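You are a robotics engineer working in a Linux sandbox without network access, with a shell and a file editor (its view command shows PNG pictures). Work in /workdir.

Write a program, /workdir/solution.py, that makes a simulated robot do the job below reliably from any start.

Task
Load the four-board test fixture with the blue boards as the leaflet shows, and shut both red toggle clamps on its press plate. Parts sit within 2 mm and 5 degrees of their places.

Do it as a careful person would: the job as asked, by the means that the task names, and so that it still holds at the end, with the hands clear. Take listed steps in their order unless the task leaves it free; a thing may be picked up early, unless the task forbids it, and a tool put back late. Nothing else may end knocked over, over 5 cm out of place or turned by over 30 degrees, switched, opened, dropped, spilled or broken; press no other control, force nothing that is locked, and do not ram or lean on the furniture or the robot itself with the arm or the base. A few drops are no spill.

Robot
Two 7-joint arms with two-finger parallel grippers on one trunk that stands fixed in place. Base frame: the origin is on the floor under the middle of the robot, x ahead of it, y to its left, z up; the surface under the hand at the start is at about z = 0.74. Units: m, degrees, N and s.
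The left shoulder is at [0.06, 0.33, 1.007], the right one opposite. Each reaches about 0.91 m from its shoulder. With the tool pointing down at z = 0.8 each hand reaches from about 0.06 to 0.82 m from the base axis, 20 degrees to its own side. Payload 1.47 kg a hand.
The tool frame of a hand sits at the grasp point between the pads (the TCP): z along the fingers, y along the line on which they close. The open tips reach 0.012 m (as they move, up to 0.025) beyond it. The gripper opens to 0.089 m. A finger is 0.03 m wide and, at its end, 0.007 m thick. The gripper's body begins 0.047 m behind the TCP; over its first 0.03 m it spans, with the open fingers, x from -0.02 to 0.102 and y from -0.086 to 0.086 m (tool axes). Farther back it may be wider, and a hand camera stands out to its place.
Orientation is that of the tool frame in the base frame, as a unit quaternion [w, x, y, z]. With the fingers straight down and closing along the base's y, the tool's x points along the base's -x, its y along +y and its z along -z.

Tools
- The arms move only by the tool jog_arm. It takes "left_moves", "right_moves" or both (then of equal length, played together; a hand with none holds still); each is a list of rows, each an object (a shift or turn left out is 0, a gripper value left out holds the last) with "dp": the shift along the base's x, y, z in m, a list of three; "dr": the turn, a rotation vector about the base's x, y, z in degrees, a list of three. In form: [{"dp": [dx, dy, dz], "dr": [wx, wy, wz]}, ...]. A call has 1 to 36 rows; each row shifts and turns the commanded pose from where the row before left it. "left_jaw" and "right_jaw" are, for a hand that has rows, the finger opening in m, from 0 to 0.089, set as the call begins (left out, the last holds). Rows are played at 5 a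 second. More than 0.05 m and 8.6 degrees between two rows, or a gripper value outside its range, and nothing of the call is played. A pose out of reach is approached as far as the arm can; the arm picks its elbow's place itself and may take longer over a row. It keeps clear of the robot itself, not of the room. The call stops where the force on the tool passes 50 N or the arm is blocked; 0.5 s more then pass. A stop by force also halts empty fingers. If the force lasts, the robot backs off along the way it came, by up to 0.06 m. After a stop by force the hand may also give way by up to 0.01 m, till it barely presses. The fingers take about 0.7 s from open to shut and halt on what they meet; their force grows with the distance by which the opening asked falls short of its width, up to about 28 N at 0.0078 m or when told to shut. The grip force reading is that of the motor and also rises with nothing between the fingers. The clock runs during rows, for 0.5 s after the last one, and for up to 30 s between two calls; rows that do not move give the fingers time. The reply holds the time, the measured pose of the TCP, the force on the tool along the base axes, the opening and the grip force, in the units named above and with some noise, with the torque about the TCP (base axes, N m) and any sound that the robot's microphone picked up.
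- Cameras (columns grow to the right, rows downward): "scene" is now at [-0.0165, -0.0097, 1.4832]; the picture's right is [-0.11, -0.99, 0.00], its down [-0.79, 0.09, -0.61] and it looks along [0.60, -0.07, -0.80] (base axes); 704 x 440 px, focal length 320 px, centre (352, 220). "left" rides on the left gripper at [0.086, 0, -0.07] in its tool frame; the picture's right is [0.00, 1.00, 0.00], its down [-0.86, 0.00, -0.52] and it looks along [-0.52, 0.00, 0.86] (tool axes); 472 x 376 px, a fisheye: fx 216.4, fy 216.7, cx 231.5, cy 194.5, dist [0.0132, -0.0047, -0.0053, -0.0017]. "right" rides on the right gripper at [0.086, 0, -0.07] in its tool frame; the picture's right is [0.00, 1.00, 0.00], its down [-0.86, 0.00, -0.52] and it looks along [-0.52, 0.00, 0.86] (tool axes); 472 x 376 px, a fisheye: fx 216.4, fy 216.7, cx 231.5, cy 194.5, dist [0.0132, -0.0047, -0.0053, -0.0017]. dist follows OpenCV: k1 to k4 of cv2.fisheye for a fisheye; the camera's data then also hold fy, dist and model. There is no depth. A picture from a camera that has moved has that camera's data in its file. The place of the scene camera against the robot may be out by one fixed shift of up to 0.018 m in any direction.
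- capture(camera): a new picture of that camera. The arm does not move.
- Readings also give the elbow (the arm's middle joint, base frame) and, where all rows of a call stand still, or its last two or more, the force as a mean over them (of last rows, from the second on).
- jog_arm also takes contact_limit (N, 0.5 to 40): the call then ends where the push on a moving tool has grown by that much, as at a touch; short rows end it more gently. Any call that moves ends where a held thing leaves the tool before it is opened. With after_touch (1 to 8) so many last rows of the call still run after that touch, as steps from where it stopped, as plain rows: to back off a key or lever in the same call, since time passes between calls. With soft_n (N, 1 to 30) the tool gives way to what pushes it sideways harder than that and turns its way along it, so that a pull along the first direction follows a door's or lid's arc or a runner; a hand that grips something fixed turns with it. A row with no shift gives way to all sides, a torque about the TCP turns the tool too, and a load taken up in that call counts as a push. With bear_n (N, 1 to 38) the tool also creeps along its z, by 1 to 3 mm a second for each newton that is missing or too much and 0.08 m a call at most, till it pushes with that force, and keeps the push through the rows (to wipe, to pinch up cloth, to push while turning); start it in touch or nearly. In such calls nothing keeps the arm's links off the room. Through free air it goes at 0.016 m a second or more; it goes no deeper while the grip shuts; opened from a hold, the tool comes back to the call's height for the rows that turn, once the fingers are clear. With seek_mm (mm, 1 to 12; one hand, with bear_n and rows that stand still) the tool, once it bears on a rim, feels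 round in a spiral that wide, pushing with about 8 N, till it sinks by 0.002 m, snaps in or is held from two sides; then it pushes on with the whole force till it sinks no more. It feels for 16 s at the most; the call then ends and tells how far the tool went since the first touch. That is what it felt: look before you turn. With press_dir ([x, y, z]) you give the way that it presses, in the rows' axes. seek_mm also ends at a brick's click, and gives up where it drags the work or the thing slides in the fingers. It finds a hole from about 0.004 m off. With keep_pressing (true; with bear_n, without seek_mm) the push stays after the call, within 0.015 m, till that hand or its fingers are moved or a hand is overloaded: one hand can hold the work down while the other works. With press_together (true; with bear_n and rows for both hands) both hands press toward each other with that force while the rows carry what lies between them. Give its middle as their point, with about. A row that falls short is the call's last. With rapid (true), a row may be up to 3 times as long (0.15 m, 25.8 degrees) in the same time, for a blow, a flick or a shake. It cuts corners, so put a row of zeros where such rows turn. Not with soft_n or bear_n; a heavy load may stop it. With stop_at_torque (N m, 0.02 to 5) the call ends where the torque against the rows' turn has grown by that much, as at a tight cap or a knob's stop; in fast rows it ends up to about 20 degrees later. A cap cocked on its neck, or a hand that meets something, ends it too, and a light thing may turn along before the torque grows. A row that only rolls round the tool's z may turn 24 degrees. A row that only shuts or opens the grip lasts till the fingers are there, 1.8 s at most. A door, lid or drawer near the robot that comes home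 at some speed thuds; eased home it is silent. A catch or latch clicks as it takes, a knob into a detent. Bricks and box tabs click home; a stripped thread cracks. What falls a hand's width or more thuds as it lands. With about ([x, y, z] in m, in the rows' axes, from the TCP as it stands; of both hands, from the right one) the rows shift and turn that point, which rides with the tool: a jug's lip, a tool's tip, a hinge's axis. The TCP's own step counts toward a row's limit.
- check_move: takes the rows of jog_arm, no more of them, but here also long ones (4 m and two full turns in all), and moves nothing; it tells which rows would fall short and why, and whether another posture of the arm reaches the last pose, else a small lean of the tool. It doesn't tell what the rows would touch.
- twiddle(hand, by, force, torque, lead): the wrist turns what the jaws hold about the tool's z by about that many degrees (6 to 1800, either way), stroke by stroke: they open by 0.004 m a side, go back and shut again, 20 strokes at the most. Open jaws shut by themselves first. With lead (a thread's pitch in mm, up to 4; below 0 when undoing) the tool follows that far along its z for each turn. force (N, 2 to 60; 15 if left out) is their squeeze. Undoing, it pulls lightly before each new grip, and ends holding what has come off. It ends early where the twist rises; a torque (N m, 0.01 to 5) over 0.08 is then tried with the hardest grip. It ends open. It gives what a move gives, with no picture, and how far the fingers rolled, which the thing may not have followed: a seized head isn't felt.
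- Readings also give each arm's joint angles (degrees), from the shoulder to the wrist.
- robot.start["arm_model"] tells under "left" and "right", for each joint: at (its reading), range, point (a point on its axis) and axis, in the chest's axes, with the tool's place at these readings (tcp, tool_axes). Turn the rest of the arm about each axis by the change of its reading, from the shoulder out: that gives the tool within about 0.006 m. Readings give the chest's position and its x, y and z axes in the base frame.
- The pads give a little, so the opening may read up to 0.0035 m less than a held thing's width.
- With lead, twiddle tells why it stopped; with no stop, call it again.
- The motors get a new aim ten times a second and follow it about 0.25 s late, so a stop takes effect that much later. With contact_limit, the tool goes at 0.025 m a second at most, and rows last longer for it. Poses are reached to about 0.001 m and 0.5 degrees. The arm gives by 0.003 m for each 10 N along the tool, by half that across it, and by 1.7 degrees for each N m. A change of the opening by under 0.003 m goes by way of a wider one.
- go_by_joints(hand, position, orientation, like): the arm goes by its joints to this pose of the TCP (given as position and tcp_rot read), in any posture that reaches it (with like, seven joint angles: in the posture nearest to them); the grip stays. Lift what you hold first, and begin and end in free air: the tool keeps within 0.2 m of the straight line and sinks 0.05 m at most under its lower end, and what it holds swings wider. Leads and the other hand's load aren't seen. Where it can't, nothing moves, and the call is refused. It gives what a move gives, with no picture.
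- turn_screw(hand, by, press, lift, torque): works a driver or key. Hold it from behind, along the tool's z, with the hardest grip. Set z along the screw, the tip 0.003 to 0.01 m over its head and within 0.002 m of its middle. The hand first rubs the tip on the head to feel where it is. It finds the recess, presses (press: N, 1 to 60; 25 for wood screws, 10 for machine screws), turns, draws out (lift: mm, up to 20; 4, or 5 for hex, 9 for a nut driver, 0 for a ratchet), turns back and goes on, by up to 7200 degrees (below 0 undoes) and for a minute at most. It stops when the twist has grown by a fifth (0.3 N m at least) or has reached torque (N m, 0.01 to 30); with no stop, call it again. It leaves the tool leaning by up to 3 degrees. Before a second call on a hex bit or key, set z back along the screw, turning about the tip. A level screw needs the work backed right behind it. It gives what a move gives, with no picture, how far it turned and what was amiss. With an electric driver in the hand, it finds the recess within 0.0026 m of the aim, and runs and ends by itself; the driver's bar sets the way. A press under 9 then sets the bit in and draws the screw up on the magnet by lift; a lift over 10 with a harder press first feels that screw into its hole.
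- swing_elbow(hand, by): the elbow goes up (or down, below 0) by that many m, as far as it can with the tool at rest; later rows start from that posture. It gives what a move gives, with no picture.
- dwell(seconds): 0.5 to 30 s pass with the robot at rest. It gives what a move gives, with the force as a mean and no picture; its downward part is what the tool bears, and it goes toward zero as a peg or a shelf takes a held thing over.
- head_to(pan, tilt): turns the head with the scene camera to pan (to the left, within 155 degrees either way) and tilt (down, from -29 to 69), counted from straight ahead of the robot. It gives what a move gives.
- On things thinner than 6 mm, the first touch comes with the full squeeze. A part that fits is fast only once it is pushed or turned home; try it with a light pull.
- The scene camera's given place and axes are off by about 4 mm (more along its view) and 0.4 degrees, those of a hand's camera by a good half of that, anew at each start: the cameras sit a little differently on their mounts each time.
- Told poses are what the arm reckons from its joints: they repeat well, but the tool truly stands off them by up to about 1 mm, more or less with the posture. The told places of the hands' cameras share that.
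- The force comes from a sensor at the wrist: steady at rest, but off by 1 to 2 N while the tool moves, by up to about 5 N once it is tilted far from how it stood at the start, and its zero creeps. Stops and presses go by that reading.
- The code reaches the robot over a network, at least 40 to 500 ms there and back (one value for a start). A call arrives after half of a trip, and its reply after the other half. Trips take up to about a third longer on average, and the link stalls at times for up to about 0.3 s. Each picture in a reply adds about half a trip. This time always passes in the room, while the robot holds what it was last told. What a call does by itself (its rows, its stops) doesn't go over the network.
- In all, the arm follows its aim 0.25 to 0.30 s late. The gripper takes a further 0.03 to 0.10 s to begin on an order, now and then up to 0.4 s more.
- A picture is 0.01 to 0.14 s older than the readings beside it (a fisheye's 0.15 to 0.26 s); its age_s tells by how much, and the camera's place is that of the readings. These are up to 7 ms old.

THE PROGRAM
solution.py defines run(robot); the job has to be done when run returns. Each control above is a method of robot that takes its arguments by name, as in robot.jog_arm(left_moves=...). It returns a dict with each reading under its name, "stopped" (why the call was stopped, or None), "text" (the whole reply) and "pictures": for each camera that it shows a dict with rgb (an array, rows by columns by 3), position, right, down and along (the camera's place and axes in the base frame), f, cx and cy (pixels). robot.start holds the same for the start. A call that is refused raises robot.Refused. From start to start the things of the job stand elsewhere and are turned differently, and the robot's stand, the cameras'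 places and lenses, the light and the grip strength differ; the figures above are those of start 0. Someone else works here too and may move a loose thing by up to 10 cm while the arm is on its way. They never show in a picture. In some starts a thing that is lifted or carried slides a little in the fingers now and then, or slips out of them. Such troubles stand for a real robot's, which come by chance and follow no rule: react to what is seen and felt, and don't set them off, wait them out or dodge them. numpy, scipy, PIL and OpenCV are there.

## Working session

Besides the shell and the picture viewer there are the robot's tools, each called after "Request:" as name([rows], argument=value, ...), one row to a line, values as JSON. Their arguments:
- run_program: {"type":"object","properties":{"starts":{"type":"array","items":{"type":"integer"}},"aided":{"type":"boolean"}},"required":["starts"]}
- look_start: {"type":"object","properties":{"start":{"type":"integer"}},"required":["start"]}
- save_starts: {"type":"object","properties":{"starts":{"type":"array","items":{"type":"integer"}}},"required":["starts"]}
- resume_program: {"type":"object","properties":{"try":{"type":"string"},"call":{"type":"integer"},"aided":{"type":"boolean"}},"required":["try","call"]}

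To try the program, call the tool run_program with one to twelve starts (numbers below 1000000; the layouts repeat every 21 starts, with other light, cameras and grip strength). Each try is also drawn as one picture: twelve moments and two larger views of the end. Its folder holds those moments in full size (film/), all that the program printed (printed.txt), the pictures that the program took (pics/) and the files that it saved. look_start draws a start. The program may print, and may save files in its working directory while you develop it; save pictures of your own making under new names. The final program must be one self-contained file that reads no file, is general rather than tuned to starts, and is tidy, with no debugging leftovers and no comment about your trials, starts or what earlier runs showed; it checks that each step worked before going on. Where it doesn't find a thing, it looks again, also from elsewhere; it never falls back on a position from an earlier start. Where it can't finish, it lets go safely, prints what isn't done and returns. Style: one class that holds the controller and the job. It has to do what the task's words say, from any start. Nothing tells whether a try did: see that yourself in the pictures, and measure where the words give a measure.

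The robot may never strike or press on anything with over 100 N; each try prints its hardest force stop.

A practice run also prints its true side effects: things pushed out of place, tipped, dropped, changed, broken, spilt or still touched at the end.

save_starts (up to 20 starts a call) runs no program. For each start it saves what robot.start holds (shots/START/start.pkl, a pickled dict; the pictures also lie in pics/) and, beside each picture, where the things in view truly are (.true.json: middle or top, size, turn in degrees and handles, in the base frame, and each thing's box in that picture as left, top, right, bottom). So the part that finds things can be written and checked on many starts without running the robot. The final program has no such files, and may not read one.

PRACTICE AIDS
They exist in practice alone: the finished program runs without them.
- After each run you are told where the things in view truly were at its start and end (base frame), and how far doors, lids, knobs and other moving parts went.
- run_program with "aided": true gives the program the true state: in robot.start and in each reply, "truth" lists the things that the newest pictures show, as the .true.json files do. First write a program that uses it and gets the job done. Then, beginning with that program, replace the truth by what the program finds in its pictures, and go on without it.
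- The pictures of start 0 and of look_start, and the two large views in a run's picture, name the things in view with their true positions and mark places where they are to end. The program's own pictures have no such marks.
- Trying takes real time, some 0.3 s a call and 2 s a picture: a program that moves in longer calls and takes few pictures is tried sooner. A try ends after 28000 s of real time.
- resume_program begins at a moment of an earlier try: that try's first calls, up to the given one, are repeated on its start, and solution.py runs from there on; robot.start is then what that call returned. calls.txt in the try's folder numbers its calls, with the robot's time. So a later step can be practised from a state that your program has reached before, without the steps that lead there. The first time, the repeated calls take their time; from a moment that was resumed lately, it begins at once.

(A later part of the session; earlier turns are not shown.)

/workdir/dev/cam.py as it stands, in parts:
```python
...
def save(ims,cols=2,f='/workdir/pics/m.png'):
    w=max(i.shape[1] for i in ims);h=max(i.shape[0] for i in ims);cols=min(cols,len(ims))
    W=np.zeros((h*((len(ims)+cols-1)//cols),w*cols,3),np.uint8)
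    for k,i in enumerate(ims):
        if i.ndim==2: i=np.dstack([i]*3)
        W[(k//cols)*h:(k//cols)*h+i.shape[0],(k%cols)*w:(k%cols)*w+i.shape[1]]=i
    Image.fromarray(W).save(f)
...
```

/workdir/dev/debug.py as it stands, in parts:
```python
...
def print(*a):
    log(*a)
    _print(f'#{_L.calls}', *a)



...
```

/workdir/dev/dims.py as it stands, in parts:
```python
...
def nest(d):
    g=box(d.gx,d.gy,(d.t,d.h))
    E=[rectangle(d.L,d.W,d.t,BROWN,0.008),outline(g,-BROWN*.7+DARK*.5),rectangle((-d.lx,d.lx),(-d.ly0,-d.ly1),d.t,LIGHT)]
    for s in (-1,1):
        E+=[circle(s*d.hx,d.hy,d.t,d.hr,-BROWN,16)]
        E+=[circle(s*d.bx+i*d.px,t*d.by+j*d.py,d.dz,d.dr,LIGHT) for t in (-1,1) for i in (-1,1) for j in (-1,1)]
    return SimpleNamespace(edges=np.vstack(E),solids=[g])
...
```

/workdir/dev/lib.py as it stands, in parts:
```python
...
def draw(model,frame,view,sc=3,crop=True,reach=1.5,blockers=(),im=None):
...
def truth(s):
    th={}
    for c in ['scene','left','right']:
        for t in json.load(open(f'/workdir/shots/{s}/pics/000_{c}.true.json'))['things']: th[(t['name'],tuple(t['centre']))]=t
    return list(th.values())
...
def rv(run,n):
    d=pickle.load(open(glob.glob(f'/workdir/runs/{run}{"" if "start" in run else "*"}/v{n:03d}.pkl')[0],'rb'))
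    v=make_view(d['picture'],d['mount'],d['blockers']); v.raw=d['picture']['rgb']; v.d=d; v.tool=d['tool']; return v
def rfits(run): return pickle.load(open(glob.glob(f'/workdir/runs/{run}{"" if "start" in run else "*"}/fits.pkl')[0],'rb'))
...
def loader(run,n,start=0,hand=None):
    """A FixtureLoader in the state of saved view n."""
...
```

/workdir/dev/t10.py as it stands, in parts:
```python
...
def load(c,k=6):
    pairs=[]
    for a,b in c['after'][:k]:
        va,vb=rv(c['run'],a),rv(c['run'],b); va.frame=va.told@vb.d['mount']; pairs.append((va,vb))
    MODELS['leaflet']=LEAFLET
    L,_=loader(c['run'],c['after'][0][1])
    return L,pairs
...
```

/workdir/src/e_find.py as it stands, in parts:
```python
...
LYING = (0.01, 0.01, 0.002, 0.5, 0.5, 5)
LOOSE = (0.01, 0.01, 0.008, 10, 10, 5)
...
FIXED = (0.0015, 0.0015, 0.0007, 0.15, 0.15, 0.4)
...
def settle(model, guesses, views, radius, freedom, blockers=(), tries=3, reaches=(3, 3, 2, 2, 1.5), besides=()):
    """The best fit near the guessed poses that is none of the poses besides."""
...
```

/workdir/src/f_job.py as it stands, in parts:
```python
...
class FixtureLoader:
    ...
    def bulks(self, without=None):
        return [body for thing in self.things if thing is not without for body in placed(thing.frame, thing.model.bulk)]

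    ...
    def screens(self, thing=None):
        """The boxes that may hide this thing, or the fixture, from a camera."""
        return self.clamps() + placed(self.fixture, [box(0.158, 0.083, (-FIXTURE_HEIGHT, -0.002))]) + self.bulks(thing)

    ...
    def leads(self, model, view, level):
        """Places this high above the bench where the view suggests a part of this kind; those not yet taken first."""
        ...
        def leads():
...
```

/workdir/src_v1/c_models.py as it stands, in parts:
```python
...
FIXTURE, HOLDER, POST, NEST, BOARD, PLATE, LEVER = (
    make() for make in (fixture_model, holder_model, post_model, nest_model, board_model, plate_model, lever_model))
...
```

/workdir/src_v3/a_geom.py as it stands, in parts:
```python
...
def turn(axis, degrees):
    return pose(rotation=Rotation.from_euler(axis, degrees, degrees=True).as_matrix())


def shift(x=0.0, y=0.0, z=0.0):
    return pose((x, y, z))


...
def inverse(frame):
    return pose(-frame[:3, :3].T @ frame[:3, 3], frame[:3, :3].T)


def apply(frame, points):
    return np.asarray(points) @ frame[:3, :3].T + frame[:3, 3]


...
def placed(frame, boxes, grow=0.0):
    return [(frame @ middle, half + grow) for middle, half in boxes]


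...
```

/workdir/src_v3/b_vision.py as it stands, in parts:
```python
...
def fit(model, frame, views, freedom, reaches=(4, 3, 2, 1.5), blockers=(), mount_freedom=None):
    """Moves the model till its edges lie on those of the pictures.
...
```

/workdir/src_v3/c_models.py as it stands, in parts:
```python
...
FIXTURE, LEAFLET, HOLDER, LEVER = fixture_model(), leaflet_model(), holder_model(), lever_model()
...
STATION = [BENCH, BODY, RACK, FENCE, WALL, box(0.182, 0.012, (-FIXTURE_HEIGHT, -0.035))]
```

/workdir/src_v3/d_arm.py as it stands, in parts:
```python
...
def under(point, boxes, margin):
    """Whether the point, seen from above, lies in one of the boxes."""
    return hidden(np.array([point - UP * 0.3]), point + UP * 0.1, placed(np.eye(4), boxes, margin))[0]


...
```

```bash
cd /workdir && for r in 021_start108 021_start109 021_start117 021_start119 021_start116; do echo "== $r"; awk '/== place probe nest/{f=1} /== install board/{f=0} f' runs/$r/log.txt | grep 'fit\|==\|r24\|r2[0-9]' | sed 's/ \(left\|right\) joints allow.*//; s/ j\[[-0-9 ]*\]//; s/  */ /g' | cut -c1-150; grep 'fit fixture v\[[0-9]*,' runs/$r/log.txt | cut -c1-120; done
```

```text
== 021_start108
== place probe nest (call 103)
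 fit probe nest v[34] q0.81 n255 [528.6 -46.6 847.1] yaw -89.78 lean 0.60 moved [-1.1 -0.8 -2.6] [0.3 0.1 0.1]
 fit fixture v[34] q0.00 n0 [634.5 -52.1 782. ] yaw -89.98 lean 0.00 moved [ 3. -3. 0.] [0. 0. 0.]
 #107 t273.3 jog l r25 {'contact_limit': 8} -> [638.1 -49.7 887.6] w12.2 F[0.0, 0.1, -3.4]
 fit probe nest v[35] q0.80 n252 [638. -48.5 849.6] yaw -89.79 lean 0.10 moved [-0.1 0.2 0.4] [-0.1 -0. -0. ]
 fit fixture v[35] q0.81 n39 [635.1 -48.5 782.2] yaw -90.02 lean 0.02 moved [-0.7 -2.5 0.2] [-0. 0. -0.]
 #110 t280.2 jog l r24 {'contact_limit': 6} -> [636.9 -49.6 820.3] w12.2 F[3.0, 0.1, -2.8]
 fit probe nest v[36] q0.86 n251 [636.3 -48.5 781.9] yaw -90.02 lean 0.10 moved [ 0.1 -0.4 -0.5] [ 0.1 -0.1 -0. ]
== release (call 111)
 fit probe nest v[37] q0.93 n309 [636.4 -48.4 781.7] yaw -89.99 lean 0.16 moved [-0. 0.1 -0.2] [-0. -0. 0.]
 fit fixture v[37] q0.53 n70 [634.1 -48.9 782.1] yaw -90.00 lean 0.02 moved [-0.2 -3.4 0.1] [-0. 0. -0.]
== inspect (call 114)
 fit probe nest v[38] q0.94 n344 [636.3 -48.8 781.4] yaw -90.07 lean 0.11 moved [ 0.4 -0.1 -0.4] [ 0.2 -0. -0.1]
 fit fixture v[38] q0.99 n139 [637.4 -49. 781.7] yaw -90.04 lean 0.05 moved [-0.1 -0.1 -0.3] [-0. 0. -0.1]
      fit fixture v[2, 3, 4] q0.98 n1188 [637.5 -49.1 782. ] yaw -89.98 lean 0.00 moved [-0.   0.1 -0. ] [-0.   0.  -0.1
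      fit fixture v[5, 6, 7] q0.99 n1213 [638.4 -48.8 782. ] yaw -89.96 lean 0.00 moved [-0.1  0.1  0. ] [0.  0.  0.1]
== 021_start109
== place probe nest (call 61)
 fit probe nest v[20] q0.83 n250 [527.3 -51.7 847.6] yaw -89.59 lean 0.43 moved [-0.2 -0.3 -0.5] [0.2 0. 0.4]
 fit fixture v[20] q0.00 n0 [636.4 -52.6 782. ] yaw -89.54 lean 0.00 moved [ 3. -1.5 -0. ] [0. 0. 0.]
 #65 t169.5 jog l r25 {'contact_limit': 8} -> [637.4 -51.3 885.3] w12.1 F[0.2, 0.5, -3.1]
 fit probe nest v[21] q0.88 n263 [638. -51. 849.6] yaw -89.56 lean 0.30 moved [-0. 0.1 0.2] [-0.1 0. 0. ]
 fit fixture v[21] q0.90 n43 [635.9 -49. 782.2] yaw -89.47 lean 0.02 moved [-0.6 -2. 0.2] [-0. 0. 0.1]
 #68 t176.3 jog l r24 {'contact_limit': 6} -> [636.4 -49.5 818.2] w12.1 F[2.7, 0.2, -0.9]
 fit probe nest v[22] q0.89 n248 [636.7 -49.4 782.3] yaw -89.46 lean 0.10 moved [-0.1 -0.4 -0.2] [ 0. 0.2 -0. ]
== release (call 69)
 fit probe nest v[23] q0.93 n308 [636.9 -49.4 781.8] yaw -89.45 lean 0.16 moved [ 0.1 0.2 -0.6] [-0. 0.1 0. ]
 fit fixture v[23] q0.58 n65 [634.7 -49.1 782. ] yaw -89.51 lean 0.02 moved [-0.6 -3.2 0. ] [-0. 0. 0.]
== inspect (call 72)
 fit probe nest v[24] q0.93 n341 [636.9 -49.3 782.3] yaw -89.48 lean 0.13 moved [-0.1 0.1 0.5] [-0.1 -0.1 -0. ]
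 fit fixture v[24] q0.84 n119 [638. -49.3 782.6] yaw -89.55 lean 0.01 moved [-0.3 0.1 0.6] [-0. 0. -0.]
      fit fixture v[2, 3, 4] q0.95 n1150 [637.9 -49.6 782. ] yaw -89.54 lean 0.00 moved [0.2 0.1 0. ] [-0.  -0.   0.5]
      fit fixture v[5, 6, 7] q0.98 n1204 [637.6 -50.4 782. ] yaw -89.90 lean 0.00 moved [ 0.  -0.1  0. ] [0.  0.  0.3]
== 021_start117
== place probe nest (call 72)
 fit probe nest v[23] q0.82 n248 [527.6 -1.3 848.5] yaw -89.81 lean 0.43 moved [-0.1 -0.7 -0.3] [ 0.1 -0.1 -0.2]
 fit fixture v[23] q0.00 n0 [634.7 -2.9 782. ] yaw -90.06 lean 0.00 moved [ 3. -3. 0.] [0. 0. 0.]
 #76 t205.8 jog l r26 {'contact_limit': 8} -> [638.7 -0.3 885.3] w12.0 F[0.1, 0.2, -3.2]
 fit probe nest v[24] q0.85 n259 [638.6 0.1 849.5] yaw -90.34 lean 0.07 moved [-0.3 -0. 0.2] [ 0. -0.1 -0.1]
 fit fixture v[24] q0.88 n42 [635.6 0.8 781.9] yaw -90.05 lean 0.02 moved [-0.7 -2.1 -0.1] [ 0. -0. 0.]
 #79 t213.2 jog l r24 {'contact_limit': 6} -> [636.6 0.6 817.8] w12.0 F[3.5, -0.1, -2.4]
 fit probe nest v[25] q0.88 n247 [636.7 1. 781.7] yaw -90.04 lean 0.10 moved [-0.1 0.1 -0.4] [-0.2 0. -0. ]
== release (call 80)
 fit probe nest v[26] q0.89 n295 [636.7 0.9 781.7] yaw -90.06 lean 0.11 moved [ 0.1 0. -0. ] [-0. -0. -0.]
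 fit fixture v[26] q0.52 n68 [635. 0.1 782.1] yaw -90.05 lean 0.01 moved [ 0. -2.7 0.1] [0. 0. 0.]
== inspect (call 83)
 fit probe nest v[27] q0.98 n353 [636.8 0.9 781.3] yaw -90.08 lean 0.16 moved [ 0. 0.1 -0.4] [ 0.1 -0. -0. ]
 fit fixture v[27] q0.98 n131 [637.7 0.9 782.1] yaw -90.11 lean 0.04 moved [-0.7 0. 0.1] [ 0. -0. -0.1]
      fit fixture v[2, 3, 4] q0.99 n1215 [637.7   0.1 782. ] yaw -90.06 lean 0.00 moved [0. 0. 0.] [-0.  0.  0.]
      fit fixture v[5, 6, 7] q0.98 n1203 [637.2   0.4 782. ] yaw -89.70 lean 0.00 moved [ 0.  -0.1  0. ] [ 0.  -0.   0.1
== 021_start119
== place probe nest (call 71)
 fit probe nest v[23] q0.78 n235 [578.3 49.2 849.4] yaw -89.55 lean 0.30 moved [-0.1 0.7 -0.7] [ 0.2 -0. 0.1]
 fit fixture v[23] q0.00 n0 [685.8 47.2 782. ] yaw -89.91 lean 0.00 moved [ 3. -3. -0.] [0. 0. 0.]
 #75 t202.9 jog l r26 {'contact_limit': 8} -> [686.3 48.9 887.3] w11.9 F[0.3, 0.0, -3.1]
 fit probe nest v[24] q0.80 n242 [689. 48.6 850.2] yaw -90.06 lean 0.33 moved [0.2 0.3 0.2] [ 0.1 -0.1 -0.1]
 fit fixture v[24] q0.82 n41 [684.8 51. 781.7] yaw -89.90 lean 0.03 moved [-0.8 -4. -0.3] [ 0. -0. 0.]
 #78 t210.3 jog l r24 {'contact_limit': 6} -> [684.2 51.3 821.1] w11.9 F[2.0, -0.4, -1.8] STOP stopped in row 24 (left hand): the force on the tool ch
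 fit probe nest v[25] q0.80 n223 [687.4 51.2 783.7] yaw -89.91 lean 1.64 moved [ 0.1 0.3 -0.3] [ 1.1 -0. 0. ]
== release (call 79)
 fit probe nest v[26] q0.90 n303 [687.4 51.4 781.6] yaw -89.89 lean 0.18 moved [-0.2 -0.1 -2.1] [-1.5 0. 0. ]
 fit fixture v[26] q0.76 n93 [688.5 50.6 781.9] yaw -89.95 lean 0.01 moved [-0.4 -0.3 -0.1] [ 0. -0. -0.]
      fit fixture v[2, 3, 4] q0.96 n1170 [688.8  50.2 782. ] yaw -89.91 lean 0.00 moved [0. 0. 0.] [-0. -0. -0.]
      fit fixture v[5, 6, 7] q0.95 n1149 [688.5  50.3 782. ] yaw -89.71 lean 0.00 moved [-0.  -0.1  0. ] [0.  0.  0.2]
== 021_start116
== place probe nest (call 63)
 #64 t179.8 jog l r25 {} -> [527.7 50.7 884.4] w12.0 F[-0.2, 0.2, -3.4]
 fit probe nest v[20] q0.87 n250 [527.9 49.9 848.7] yaw -90.23 lean 0.21 moved [ 0.9 -0.1 -1.3] [-0.1 0. -0.4]
 fit fixture v[20] q0.98 n248 [638.3 49.1 782.5] yaw -90.40 lean 0.06 moved [ 1.7 -0.7 0.4] [-0. 0.1 -0. ]
 #66 t186.5 jog l r25 {'contact_limit': 8} -> [638.7 51.2 885.8] w12.0 F[-0.1, 0.5, -3.4]
 fit probe nest v[21] q0.88 n249 [638.7 50.5 850.5] yaw -90.24 lean 0.24 moved [-0.1 -0.1 0.4] [ 0.1 0. -0. ]
 fit fixture v[21] q0.83 n43 [638.6 51. 782.2] yaw -90.28 lean 0.01 moved [-0.2 -0.3 0.2] [0. 0. 0.1]
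 #69 t194.3 jog l r24 {'contact_limit': 6} -> [638.3 51.5 817.5] w12.0 F[0.0, -2.1, -1.9]
 fit probe nest v[22] q0.88 n222 [638.6 50.8 781.8] yaw -90.53 lean 0.38 moved [-0.3 0.2 -0.4] [ 0.1 0.5 -0.1]
== release (call 70)
 fit probe nest v[23] q0.93 n278 [638.8 51.3 781.6] yaw -90.54 lean 0.45 moved [-0.5 0.1 -0.2] [ 0.1 0. -0. ]
 fit fixture v[23] q0.86 n108 [638.6 50.8 781.9] yaw -90.30 lean 0.07 moved [ 0. -0.3 -0.1] [0. 0.1 0.1]
      fit fixture v[2, 3, 4] q0.98 n1204 [639.   50.8 782. ] yaw -90.36 lean 0.00 moved [-0.1 -0.   0. ] [ 0.   0.  -0.3
      fit fixture v[5, 6, 7] q0.96 n1172 [637.8  50.3 782. ] yaw -89.89 lean 0.00 moved [ 0.  -0.1  0. ] [0.  0.  0.1]
```

```bash
cd /workdir && cat > dev/t41.py <<'E'
exec(open('/workdir/dev/lib.py').read())
ims=[]
for run,n in [('021_start108',35),('021_start108',37),('021_start119',24),('021_start108',38)]:
    v=rv(run,n)
    fs=[f for f in rfits(run) if f[1]==[n] and f[0]=='fixture'][0]
    im=draw(FIXTURE,v.d['fixture'],v,2,False,blockers=fs[4],reach=3)
    ims.append(im[:660])
save(ims,2)
E
python dev/t41.py
```

```text
(no output)
```

View /workdir/pics/m.png

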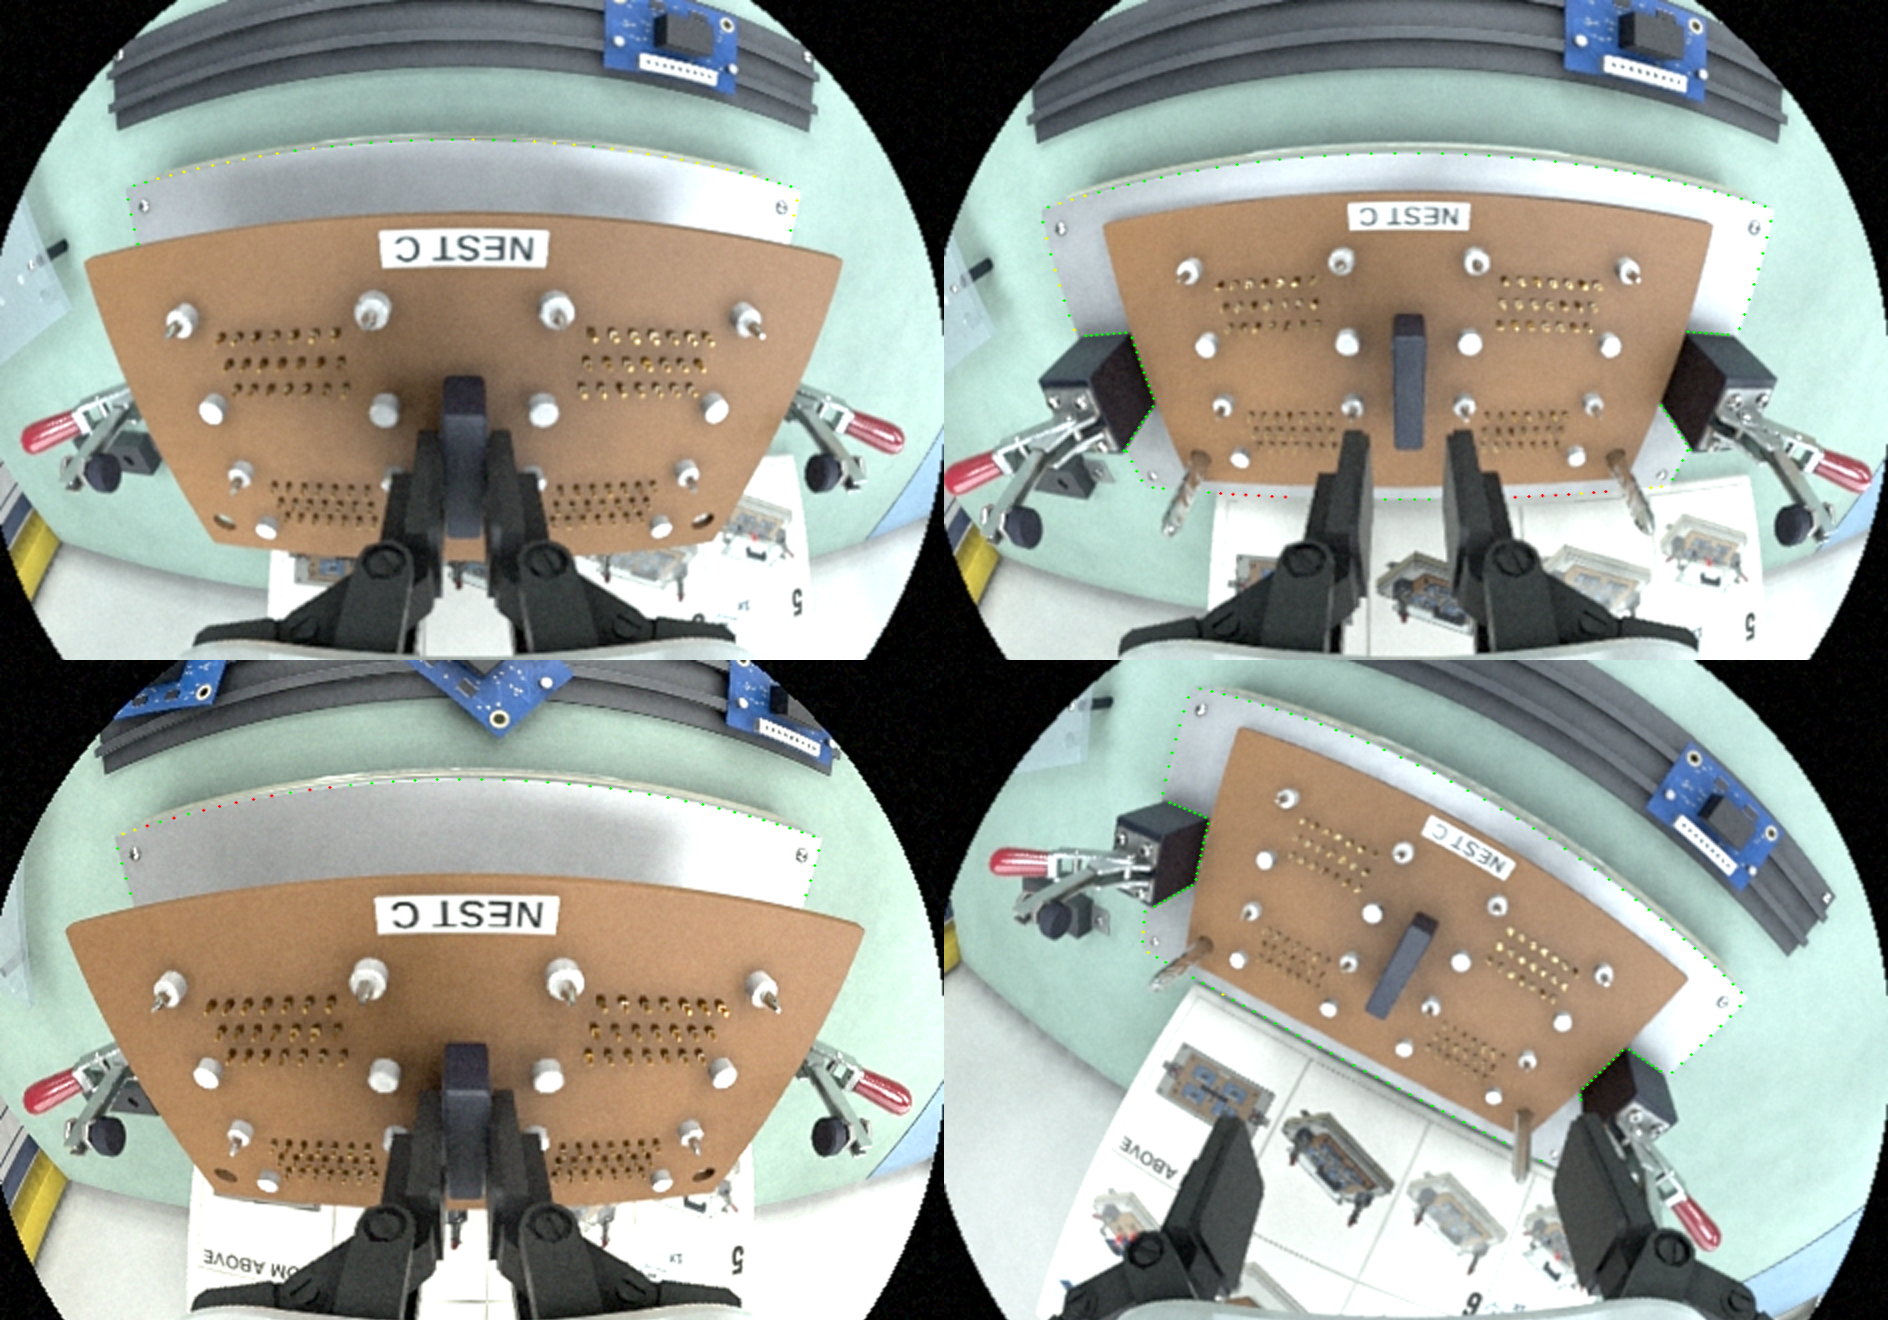

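```bash
cd /workdir && cat > dev/t42.py <<'E'
exec(open('/workdir/dev/lib.py').read())
import collections
R=collections.defaultdict(list)
for d in sorted(glob.glob('/workdir/runs/021_start*')):
    run=os.path.basename(d)
    for name,ns,fr,q,bl in rfits(run):
        if name!='fixture' or len(ns)!=1 or ns[0]<9: continue
        v=rv(run,ns[0]); fx=v.d['fixture']
        if v.d['camera']=='scene': continue
        a=settle(FIXTURE,[fx],[v],0.003,FIXED,bl); b=fit(FIXTURE,fx,[v],FIXED,(2,1.5,1.5),bl)
        held=v.d['held'][0] if v.d['held'] else 'none'
        R[held].append((run[-3:],ns[0],a.count,a.quality,*(inverse(fx)@a.frame)[:2,3]*1e3,b.count,b.quality,*(inverse(fx)@b.frame)[:2,3]*1e3))
for k,rows in R.items():
    print('==',k)
    for r in rows:
        if r[2] and (k!='guide post' or abs(r[4]-r[8])+abs(r[5]-r[9])>0.3 or abs(r[4])+abs(r[5])>1.2): print(r[0],r[1],'n%d q%.2f %.1f %.1f | n%d q%.2f %.1f %.1f'%r[2:])
    print(len(rows))
E
python dev/t42.py
```

```text
== guide post
109 16 n331 q0.99 -0.6 -0.8 | n331 q0.99 -0.6 -0.8
111 11 n165 q0.99 0.7 0.7 | n165 q0.99 0.7 0.7
111 12 n172 q1.00 0.7 0.8 | n172 q1.00 0.7 0.8
111 16 n320 q0.99 0.7 -0.6 | n319 q0.99 0.6 -0.7
117 11 n49 q1.00 0.3 1.2 | n48 q1.00 0.2 0.8
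117 12 n46 q0.98 0.5 1.3 | n46 q0.98 0.4 0.9
117 15 n51 q1.00 0.7 1.2 | n50 q1.00 0.6 0.9
119 18 n339 q0.97 1.0 -0.4 | n339 q0.97 1.0 -0.4
119 19 n323 q0.97 1.2 -0.5 | n323 q0.97 1.1 -0.5
55
== probe nest
108 35 n39 q0.81 -0.7 -2.5 | n37 q0.80 -0.1 0.4
109 21 n43 q0.90 -0.6 -2.0 | n27 q0.59 -0.5 0.1
110 27 n46 q0.92 -0.1 -0.0 | n47 q0.94 -0.1 0.0
111 23 n297 q0.96 -0.2 -0.0 | n297 q0.96 -0.2 -0.0
111 24 n42 q1.00 -0.1 0.3 | n42 q1.00 -0.1 0.3
112 196 n266 q0.95 0.0 -0.1 | n266 q0.95 0.0 -0.1
112 197 n41 q0.93 -1.3 0.1 | n42 q0.95 0.1 0.1
113 35 n302 q1.00 0.3 0.5 | n302 q1.00 0.3 0.5
113 36 n41 q0.98 1.2 0.4 | n42 q1.00 0.1 0.4
114 31 n52 q1.00 -0.4 -0.4 | n50 q0.96 -0.0 -0.4
115 26 n267 q0.97 -0.1 -0.4 | n267 q0.97 -0.1 -0.4
115 27 n47 q0.90 0.2 0.0 | n47 q0.90 0.2 0.0
116 20 n248 q0.98 1.7 -0.7 | n249 q0.98 1.7 -0.7
116 21 n43 q0.83 -0.2 -0.3 | n43 q0.83 -0.2 -0.3
117 24 n42 q0.88 -0.7 -2.1 | n33 q0.70 0.0 -0.1
118 22 n271 q0.96 0.1 -0.2 | n271 q0.96 0.1 -0.2
118 23 n44 q1.00 0.1 0.2 | n44 q1.00 0.1 0.2
119 24 n41 q0.82 -0.8 -4.0 | n37 q0.77 -0.1 -0.2
24
== none
108 37 n70 q0.53 -0.2 -3.4 | n108 q0.82 -0.3 0.1
108 38 n139 q0.99 -0.1 -0.1 | n139 q0.99 -0.1 -0.1
108 59 n136 q0.94 -0.5 -0.0 | n136 q0.94 -0.5 -0.0
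108 65 n18 q1.00 -0.1 -0.2 | n18 q1.00 -0.1 -0.2
109 23 n65 q0.58 -0.6 -3.2 | n92 q0.75 -0.2 0.2
109 24 n119 q0.84 -0.3 0.1 | n119 q0.84 -0.2 0.1
109 47 n145 q0.99 -0.4 0.5 | n145 q0.99 -0.4 0.5
110 29 n92 q0.75 -0.7 0.1 | n94 q0.75 -0.6 0.1
110 50 n127 q0.99 -0.3 0.3 | n127 q0.99 -0.3 0.3
110 55 n24 q1.00 0.2 0.2 | n24 q1.00 0.2 0.2
111 26 n122 q0.92 0.5 -0.0 | n123 q0.92 0.5 -0.0
111 47 n160 q0.99 -0.3 0.2 | n159 q0.99 -0.3 0.2
111 52 n14 q1.00 0.1 0.1 | n14 q1.00 0.1 0.1
112 199 n115 q0.94 -0.7 0.3 | n115 q0.94 -0.6 0.2
112 221 n129 q0.89 0.5 -0.0 | n129 q0.89 0.5 -0.0
113 38 n112 q0.96 0.5 0.7 | n132 q0.97 0.5 0.7
113 59 n130 q0.96 -0.3 0.2 | n130 q0.96 -0.3 0.2
113 64 n16 q1.00 -0.6 0.4 | n16 q1.00 -0.6 0.4
114 33 n76 q0.67 -0.6 -0.4 | n95 q0.72 -0.5 -0.4
114 54 n130 q0.94 -0.4 -0.2 | n130 q0.94 -0.4 -0.2
115 29 n126 q0.88 0.3 -0.1 | n126 q0.88 0.3 -0.1
115 50 n155 q0.97 0.2 -0.2 | n155 q0.97 0.2 -0.2
116 23 n108 q0.86 0.0 -0.3 | n109 q0.87 0.0 -0.3
116 46 n125 q0.98 -0.4 0.1 | n124 q0.98 -0.4 0.1
117 26 n68 q0.52 0.0 -2.7 | n105 q0.80 -0.3 0.3
117 27 n131 q0.98 -0.7 0.0 | n132 q0.99 -0.6 0.0
117 48 n137 q0.99 -0.6 0.1 | n137 q0.99 -0.6 0.1
118 25 n125 q0.95 0.2 0.2 | n126 q0.95 0.1 0.2
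118 43 n121 q0.98 -0.8 0.0 | n138 q0.97 -0.7 0.1
118 51 n130 q0.91 0.7 0.3 | n131 q0.92 0.6 0.3
118 54 n136 q0.94 0.4 0.3 | n136 q0.94 0.4 0.3
118 59 n14 q1.00 -0.5 -0.2 | n14 q1.00 -0.5 -0.1
119 26 n93 q0.76 -0.4 -0.3 | n93 q0.76 -0.4 -0.3
119 45 n143 q0.93 0.6 0.1 | n143 q0.93 0.6 0.1
119 51 n153 q0.96 0.1 0.1 | n153 q0.96 0.1 0.1
41
== press plate
108 62 n37 q0.74 -1.2 -2.0 | n52 q0.87 -0.7 -0.4
109 49 n24 q0.41 -0.2 -0.5 | n24 q0.41 -0.2 -0.3
110 52 n61 q0.90 0.7 -0.3 | n61 q0.90 0.5 -0.1
111 49 n54 q0.95 -0.7 0.0 | n54 q0.95 -0.7 0.0
113 61 n46 q0.77 -0.7 0.3 | n42 q0.76 -0.5 0.3
114 58 n28 q0.55 -1.0 -0.7 | n29 q0.54 -0.9 -0.1
115 52 n13 q0.30 1.8 -2.3 | n13 q0.29 -0.2 -0.5
116 48 n8 q0.20 3.2 -2.6 | n11 q0.27 -0.2 -0.3
117 50 n55 q0.95 -0.0 0.2 | n55 q0.95 -0.0 0.3
118 56 n11 q0.23 -1.6 -2.9 | n26 q0.44 -0.7 0.1
119 53 n12 q0.30 1.7 -2.7 | n12 q0.29 -0.5 -0.8
22
```

```bash
cd /workdir && cat > dev/t43.py <<'E'
exec(open('/workdir/dev/lib.py').read())
rows=[]
for d in sorted(glob.glob('/workdir/runs/021_start*')+glob.glob('/workdir/runs/018_start*')):
    run=os.path.basename(d)
    F=rfits(run)
    for name,ns,fr,q,bl in F:
        if name!='probe nest' or len(ns)!=1 or not any(f[0]=='board' and f[1]==ns for f in F): continue
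        v=rv(run,ns[0]); nest=[t for t in v.d['things'] if t[0]=='probe nest']
        if v.d['camera']=='scene' or not nest or nest[0][2] is None: continue
        fx=nest[0][1]
        a=settle(NEST,[fx],[v],0.003,FIXED,bl); b=fit(NEST,fx,[v],FIXED,(2,1.5,1.5),bl); c=fit(NEST,fx,[v],FIXED,(3,2,1.5),bl)
        rows.append((run[-3:],ns[0],*[x for f in (a,b,c) for x in (f.count,f.quality,*(inverse(fx)@f.frame)[:3,3]*1e3)]))
print(len(rows))
A=np.array([r[2:] for r in rows])
for r in rows:
    if np.abs(np.array(r[4:7])-r[9:12]).max()>0.4 or np.abs(r[4:7]).max()>1.4: print(r[0],r[1],' | '.join('n%d q%.2f %.1f %.1f %.1f'%r[2+5*k:7+5*k] for k in range(3)))
print(A.mean(0),A.std(0))
E
python dev/t43.py
```

```text
467
102 50 n60 q0.83 -1.1 0.2 0.0 | n61 q0.87 -0.7 0.2 0.1 | n61 q0.87 -0.7 0.2 0.1
102 60 n158 q0.96 1.4 0.1 0.1 | n158 q0.96 1.4 0.1 0.1 | n158 q0.96 1.4 0.1 0.1
102 61 n155 q0.94 1.5 0.4 -0.0 | n155 q0.94 1.5 0.4 -0.0 | n155 q0.94 1.5 0.4 -0.0
105 27 n179 q0.75 -0.7 -1.0 0.0 | n179 q0.76 -0.8 -0.6 -0.1 | n180 q0.76 -0.8 -0.7 -0.1
107 41 n177 q0.76 0.1 -0.3 0.3 | n188 q0.80 -0.0 0.2 0.1 | n178 q0.76 0.1 -0.3 0.2
t42 69 n197 q0.81 0.1 -1.0 0.4 | n186 q0.78 -0.1 -0.2 0.2 | n187 q0.77 0.1 -0.8 0.3
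t42 81 n89 q0.82 1.5 0.1 0.1 | n90 q0.87 1.4 0.1 0.1 | n89 q0.82 1.4 0.1 0.1
t42 82 n79 q0.81 1.2 0.3 0.3 | n70 q0.71 0.7 0.3 0.2 | n79 q0.81 1.2 0.3 0.3
t42 87 n105 q0.80 1.4 0.1 0.1 | n105 q0.80 1.4 0.1 0.1 | n106 q0.81 1.4 0.1 0.1
109 27 n165 q0.69 0.2 -1.1 0.1 | n167 q0.71 -0.1 -0.3 -0.0 | n167 q0.71 -0.1 -0.3 -0.0
112 208 n122 q0.61 0.2 -0.4 0.1 | n125 q0.63 0.1 0.1 0.1 | n123 q0.61 0.2 -0.4 0.1
112 223 n146 q0.86 -1.6 0.2 -0.1 | n145 q0.85 -1.5 0.2 -0.1 | n146 q0.86 -1.5 0.2 -0.1
112 223 n146 q0.86 -1.6 0.2 -0.1 | n145 q0.85 -1.5 0.2 -0.1 | n146 q0.86 -1.5 0.2 -0.1
112 223 n146 q0.86 -1.6 0.2 -0.1 | n145 q0.85 -1.5 0.2 -0.1 | n146 q0.86 -1.5 0.2 -0.1
112 225 n117 q0.82 -1.7 -0.2 0.3 | n120 q0.83 -1.5 -0.2 0.4 | n120 q0.83 -1.5 -0.2 0.4
112 226 n113 q0.82 -1.9 -0.1 0.3 | n112 q0.83 -1.7 -0.1 0.4 | n114 q0.84 -1.8 -0.1 0.4
112 228 n103 q0.79 -1.5 -0.2 -0.0 | n98 q0.75 -1.4 -0.2 0.0 | n99 q0.76 -1.4 -0.2 0.0
116 35 n95 q0.55 -0.3 -2.1 0.4 | n77 q0.48 -0.5 0.2 0.4 | n82 q0.52 -0.7 0.9 0.5
116 36 n101 q0.55 0.0 -2.3 0.2 | n98 q0.57 -0.7 0.9 0.4 | n103 q0.61 -0.7 1.1 0.4
116 38 n85 q0.45 -0.2 -3.0 0.2 | n78 q0.46 -0.8 0.4 0.3 | n91 q0.54 -1.0 1.3 0.4
[158.8865   0.8827   0.0014  -0.0425   0.0328 158.6959   0.8821  -0.0049  -0.0121   0.0325 158.833    0.8828  -0.0036  -0.0134   0.0337] [47.8542  0.082   0.5522  0.4674  0.2578 48.0252  0.0828  0.5323  0.4112  0.2587 47.9282  0.0814  0.537   0.4206  0.2602]
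```

```bash
cd /workdir && ls shots | tr '\n' ' '; python - <<'E'
import json
print(json.load(open('/workdir/shots/3/pics/000_scene.true.json'))['things'][:3])
E
cat dev/sub.py; ls runs/021_start108 | head -20 | tr '\n' ' '
```

```text
0 1 10 11 12 13 14 15 16 17 18 19 2 20 3 4 5 6 7 8 9 [{'name': 'guide post', 'centre': [0.758, -0.325, 0.78], 'size': [0.01, 0.01, 0.073], 'yaw': 90.0, 'tilt': 0, 'foot_top_z': [0.744, 0.817]}, {'name': 'guide post', 'centre': [0.758, -0.375, 0.78], 'size': [0.01, 0.01, 0.073], 'yaw': 90.0, 'tilt': 0, 'foot_top_z': [0.744, 0.817]}, {'name': 'probe nest', 'centre': [0.558, 0.302, 0.752], 'size': [0.24, 0.14, 0.025], 'yaw': 18.0, 'tilt': 0, 'foot_top_z': [0.74, 0.765], 'box': [168, 194, 241, 279]}]
def sub(path,old,new):
    t=open(path).read(); assert t.count(old)==1,(path,old,t.count(old)); open(path,'w').write(t.replace(old,new))
def between(path,start,end,new):
    t=open(path).read(); assert t.count(start)==1,(start,t.count(start)); a=t.index(start); b=t.index(end,a+1) if end else len(t); open(path,'w').write(t[:a]+new+t[b:])
J='src/f_job.py'; E='src/e_find.py'; C='src/c_models.py'; D='src/d_arm.py'; B='src/b_vision.py'; A='src/a_geom.py'
calls.txt film film.png fits.pkl log.txt pics printed.txt solution.py v001.pkl v002.pkl v003.pkl v004.pkl v005.pkl v006.pkl v007.pkl v008.pkl v009.pkl v010.pkl v011.pkl v012.pkl 
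```

```bash
cd /workdir && cat > dev/t44.py <<'E'
exec(open('/workdir/dev/lib.py').read())
out=[]
part=int(sys.argv[1])
for d in sorted(glob.glob('/workdir/runs/021_start*')+glob.glob('/workdir/runs/018_start*'))[part::2]:
    run=os.path.basename(d); s=int(run.split('start')[1]); T=truth(s%21)
    for n in range(2,8):
        L,v=loader(run,n,s%21)
        L.things=[t for t in rv(run,9).d['things'] if t[0]=='leaflet']; L.things=[SimpleNamespace(model=LEAFLET,frame=L.things[0][1],seat=None)]
        for model in (BOARD,NEST,PLATE,HOLDER):
            if model is HOLDER: true=[apply(L.fixture,(0.3,0.12,0))]
            else: true=[np.array(t['centre']) for t in T if t['name'].endswith(model.name)]
            for k,place in enumerate(L.leads(model,v,0)[:8]):
                if model is not BOARD and under(place,placed(L.fixture,STATION[1:])+L.bulks(),0.006): continue
                f=settle(model,[shift(*place)@turn('z',a) for a in model.turns],[v],0.024,LOOSE if model is BOARD else LYING,L.screens())
                out.append((model.name,min([np.linalg.norm(t[:2]-f.frame[:2,3]) for t in true]+[9]),f.quality,f.count,run,n,k))
pickle.dump(out,open(f'/tmp/t44_{part}.pkl','wb'))
E
(timeout 560 python dev/t44.py 0 & timeout 560 python dev/t44.py 1; wait); python - <<'E'
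import pickle,numpy as np
o=pickle.load(open('/tmp/t44_0.pkl','rb'))+pickle.load(open('/tmp/t44_1.pkl','rb'))
for m in ('board','probe nest','press plate','post holder'):
    r=[x for x in o if x[0]==m]
    t=[x for x in r if x[1]<0.012]; f=[x for x in r if x[1]>=0.012]
    print(m,len(t),len(f),'true accepted',sum(x[2]>.55 and x[3]>40 for x in t))
    print('  false',[(round(x[1]*1e3),round(x[2],2),x[3],x[4][4:],x[5]) for x in sorted(f,key=lambda x:-x[2]*min(x[3],45))[:8]])
    print('  true q pct',np.percentile([x[2] for x in t],[5,10,25,50]).round(2),'n',np.percentile([x[3] for x in t],[5,10,25,50]))
E
```

```text
board 411 20 true accepted 382
  false [(357, np.float64(0.28), 43, 'start117', 2), (254, np.float64(0.32), 34, 'start117', 2), (17, np.float64(0.42), 25, 'start104', 4), (16, np.float64(0.45), 21, 'start111', 7), (269, np.float64(0.23), 37, 'start110', 2), (366, np.float64(0.23), 37, 'start103', 2), (253, np.float64(0.22), 35, 'start108', 2), (332, np.float64(0.2), 35, 'start110', 4)]
  true q pct [0.57 0.62 0.69 0.75] n [ 45.  64.  92. 123.]
probe nest 65 0 true accepted 65
  false []
  true q pct [0.84 0.86 0.88 0.91] n [160.4 183.2 236.  294. ]
press plate 62 88 true accepted 58
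  false [(437, np.float64(0.43), 72, 'start105', 7), (322, np.float64(0.37), 58, 'start106', 7), (23, np.float64(0.37), 77, 'start118', 5), (382, np.float64(0.37), 66, 'start49', 7), (42, np.float64(0.36), 64, 'start113', 5), (40, np.float64(0.36), 61, 'start42', 7), (393, np.float64(0.35), 66, 'start102', 7), (429, np.float64(0.35), 55, 'start107', 6)]
  true q pct [0.55 0.71 0.76 0.8 ] n [119.   130.2  174.25 204.5 ]
post holder 84 514 true accepted 48
  false [(12, np.float64(1.0), 54, 'start101', 2), (14, np.float64(1.0), 55, 'start31', 2), (19, np.float64(1.0), 54, 'start114', 2), (20, np.float64(1.0), 54, 'start114', 2), (13, np.float64(1.0), 54, 'start118', 2), (12, np.float64(1.0), 54, 'start104', 2), (12, np.float64(1.0), 55, 'start104', 2), (14, np.float64(1.0), 54, 'start57', 2)]
  true q pct [0.69 0.78 0.95 1.  ] n [24.3 27.3 34.  44. ]
```

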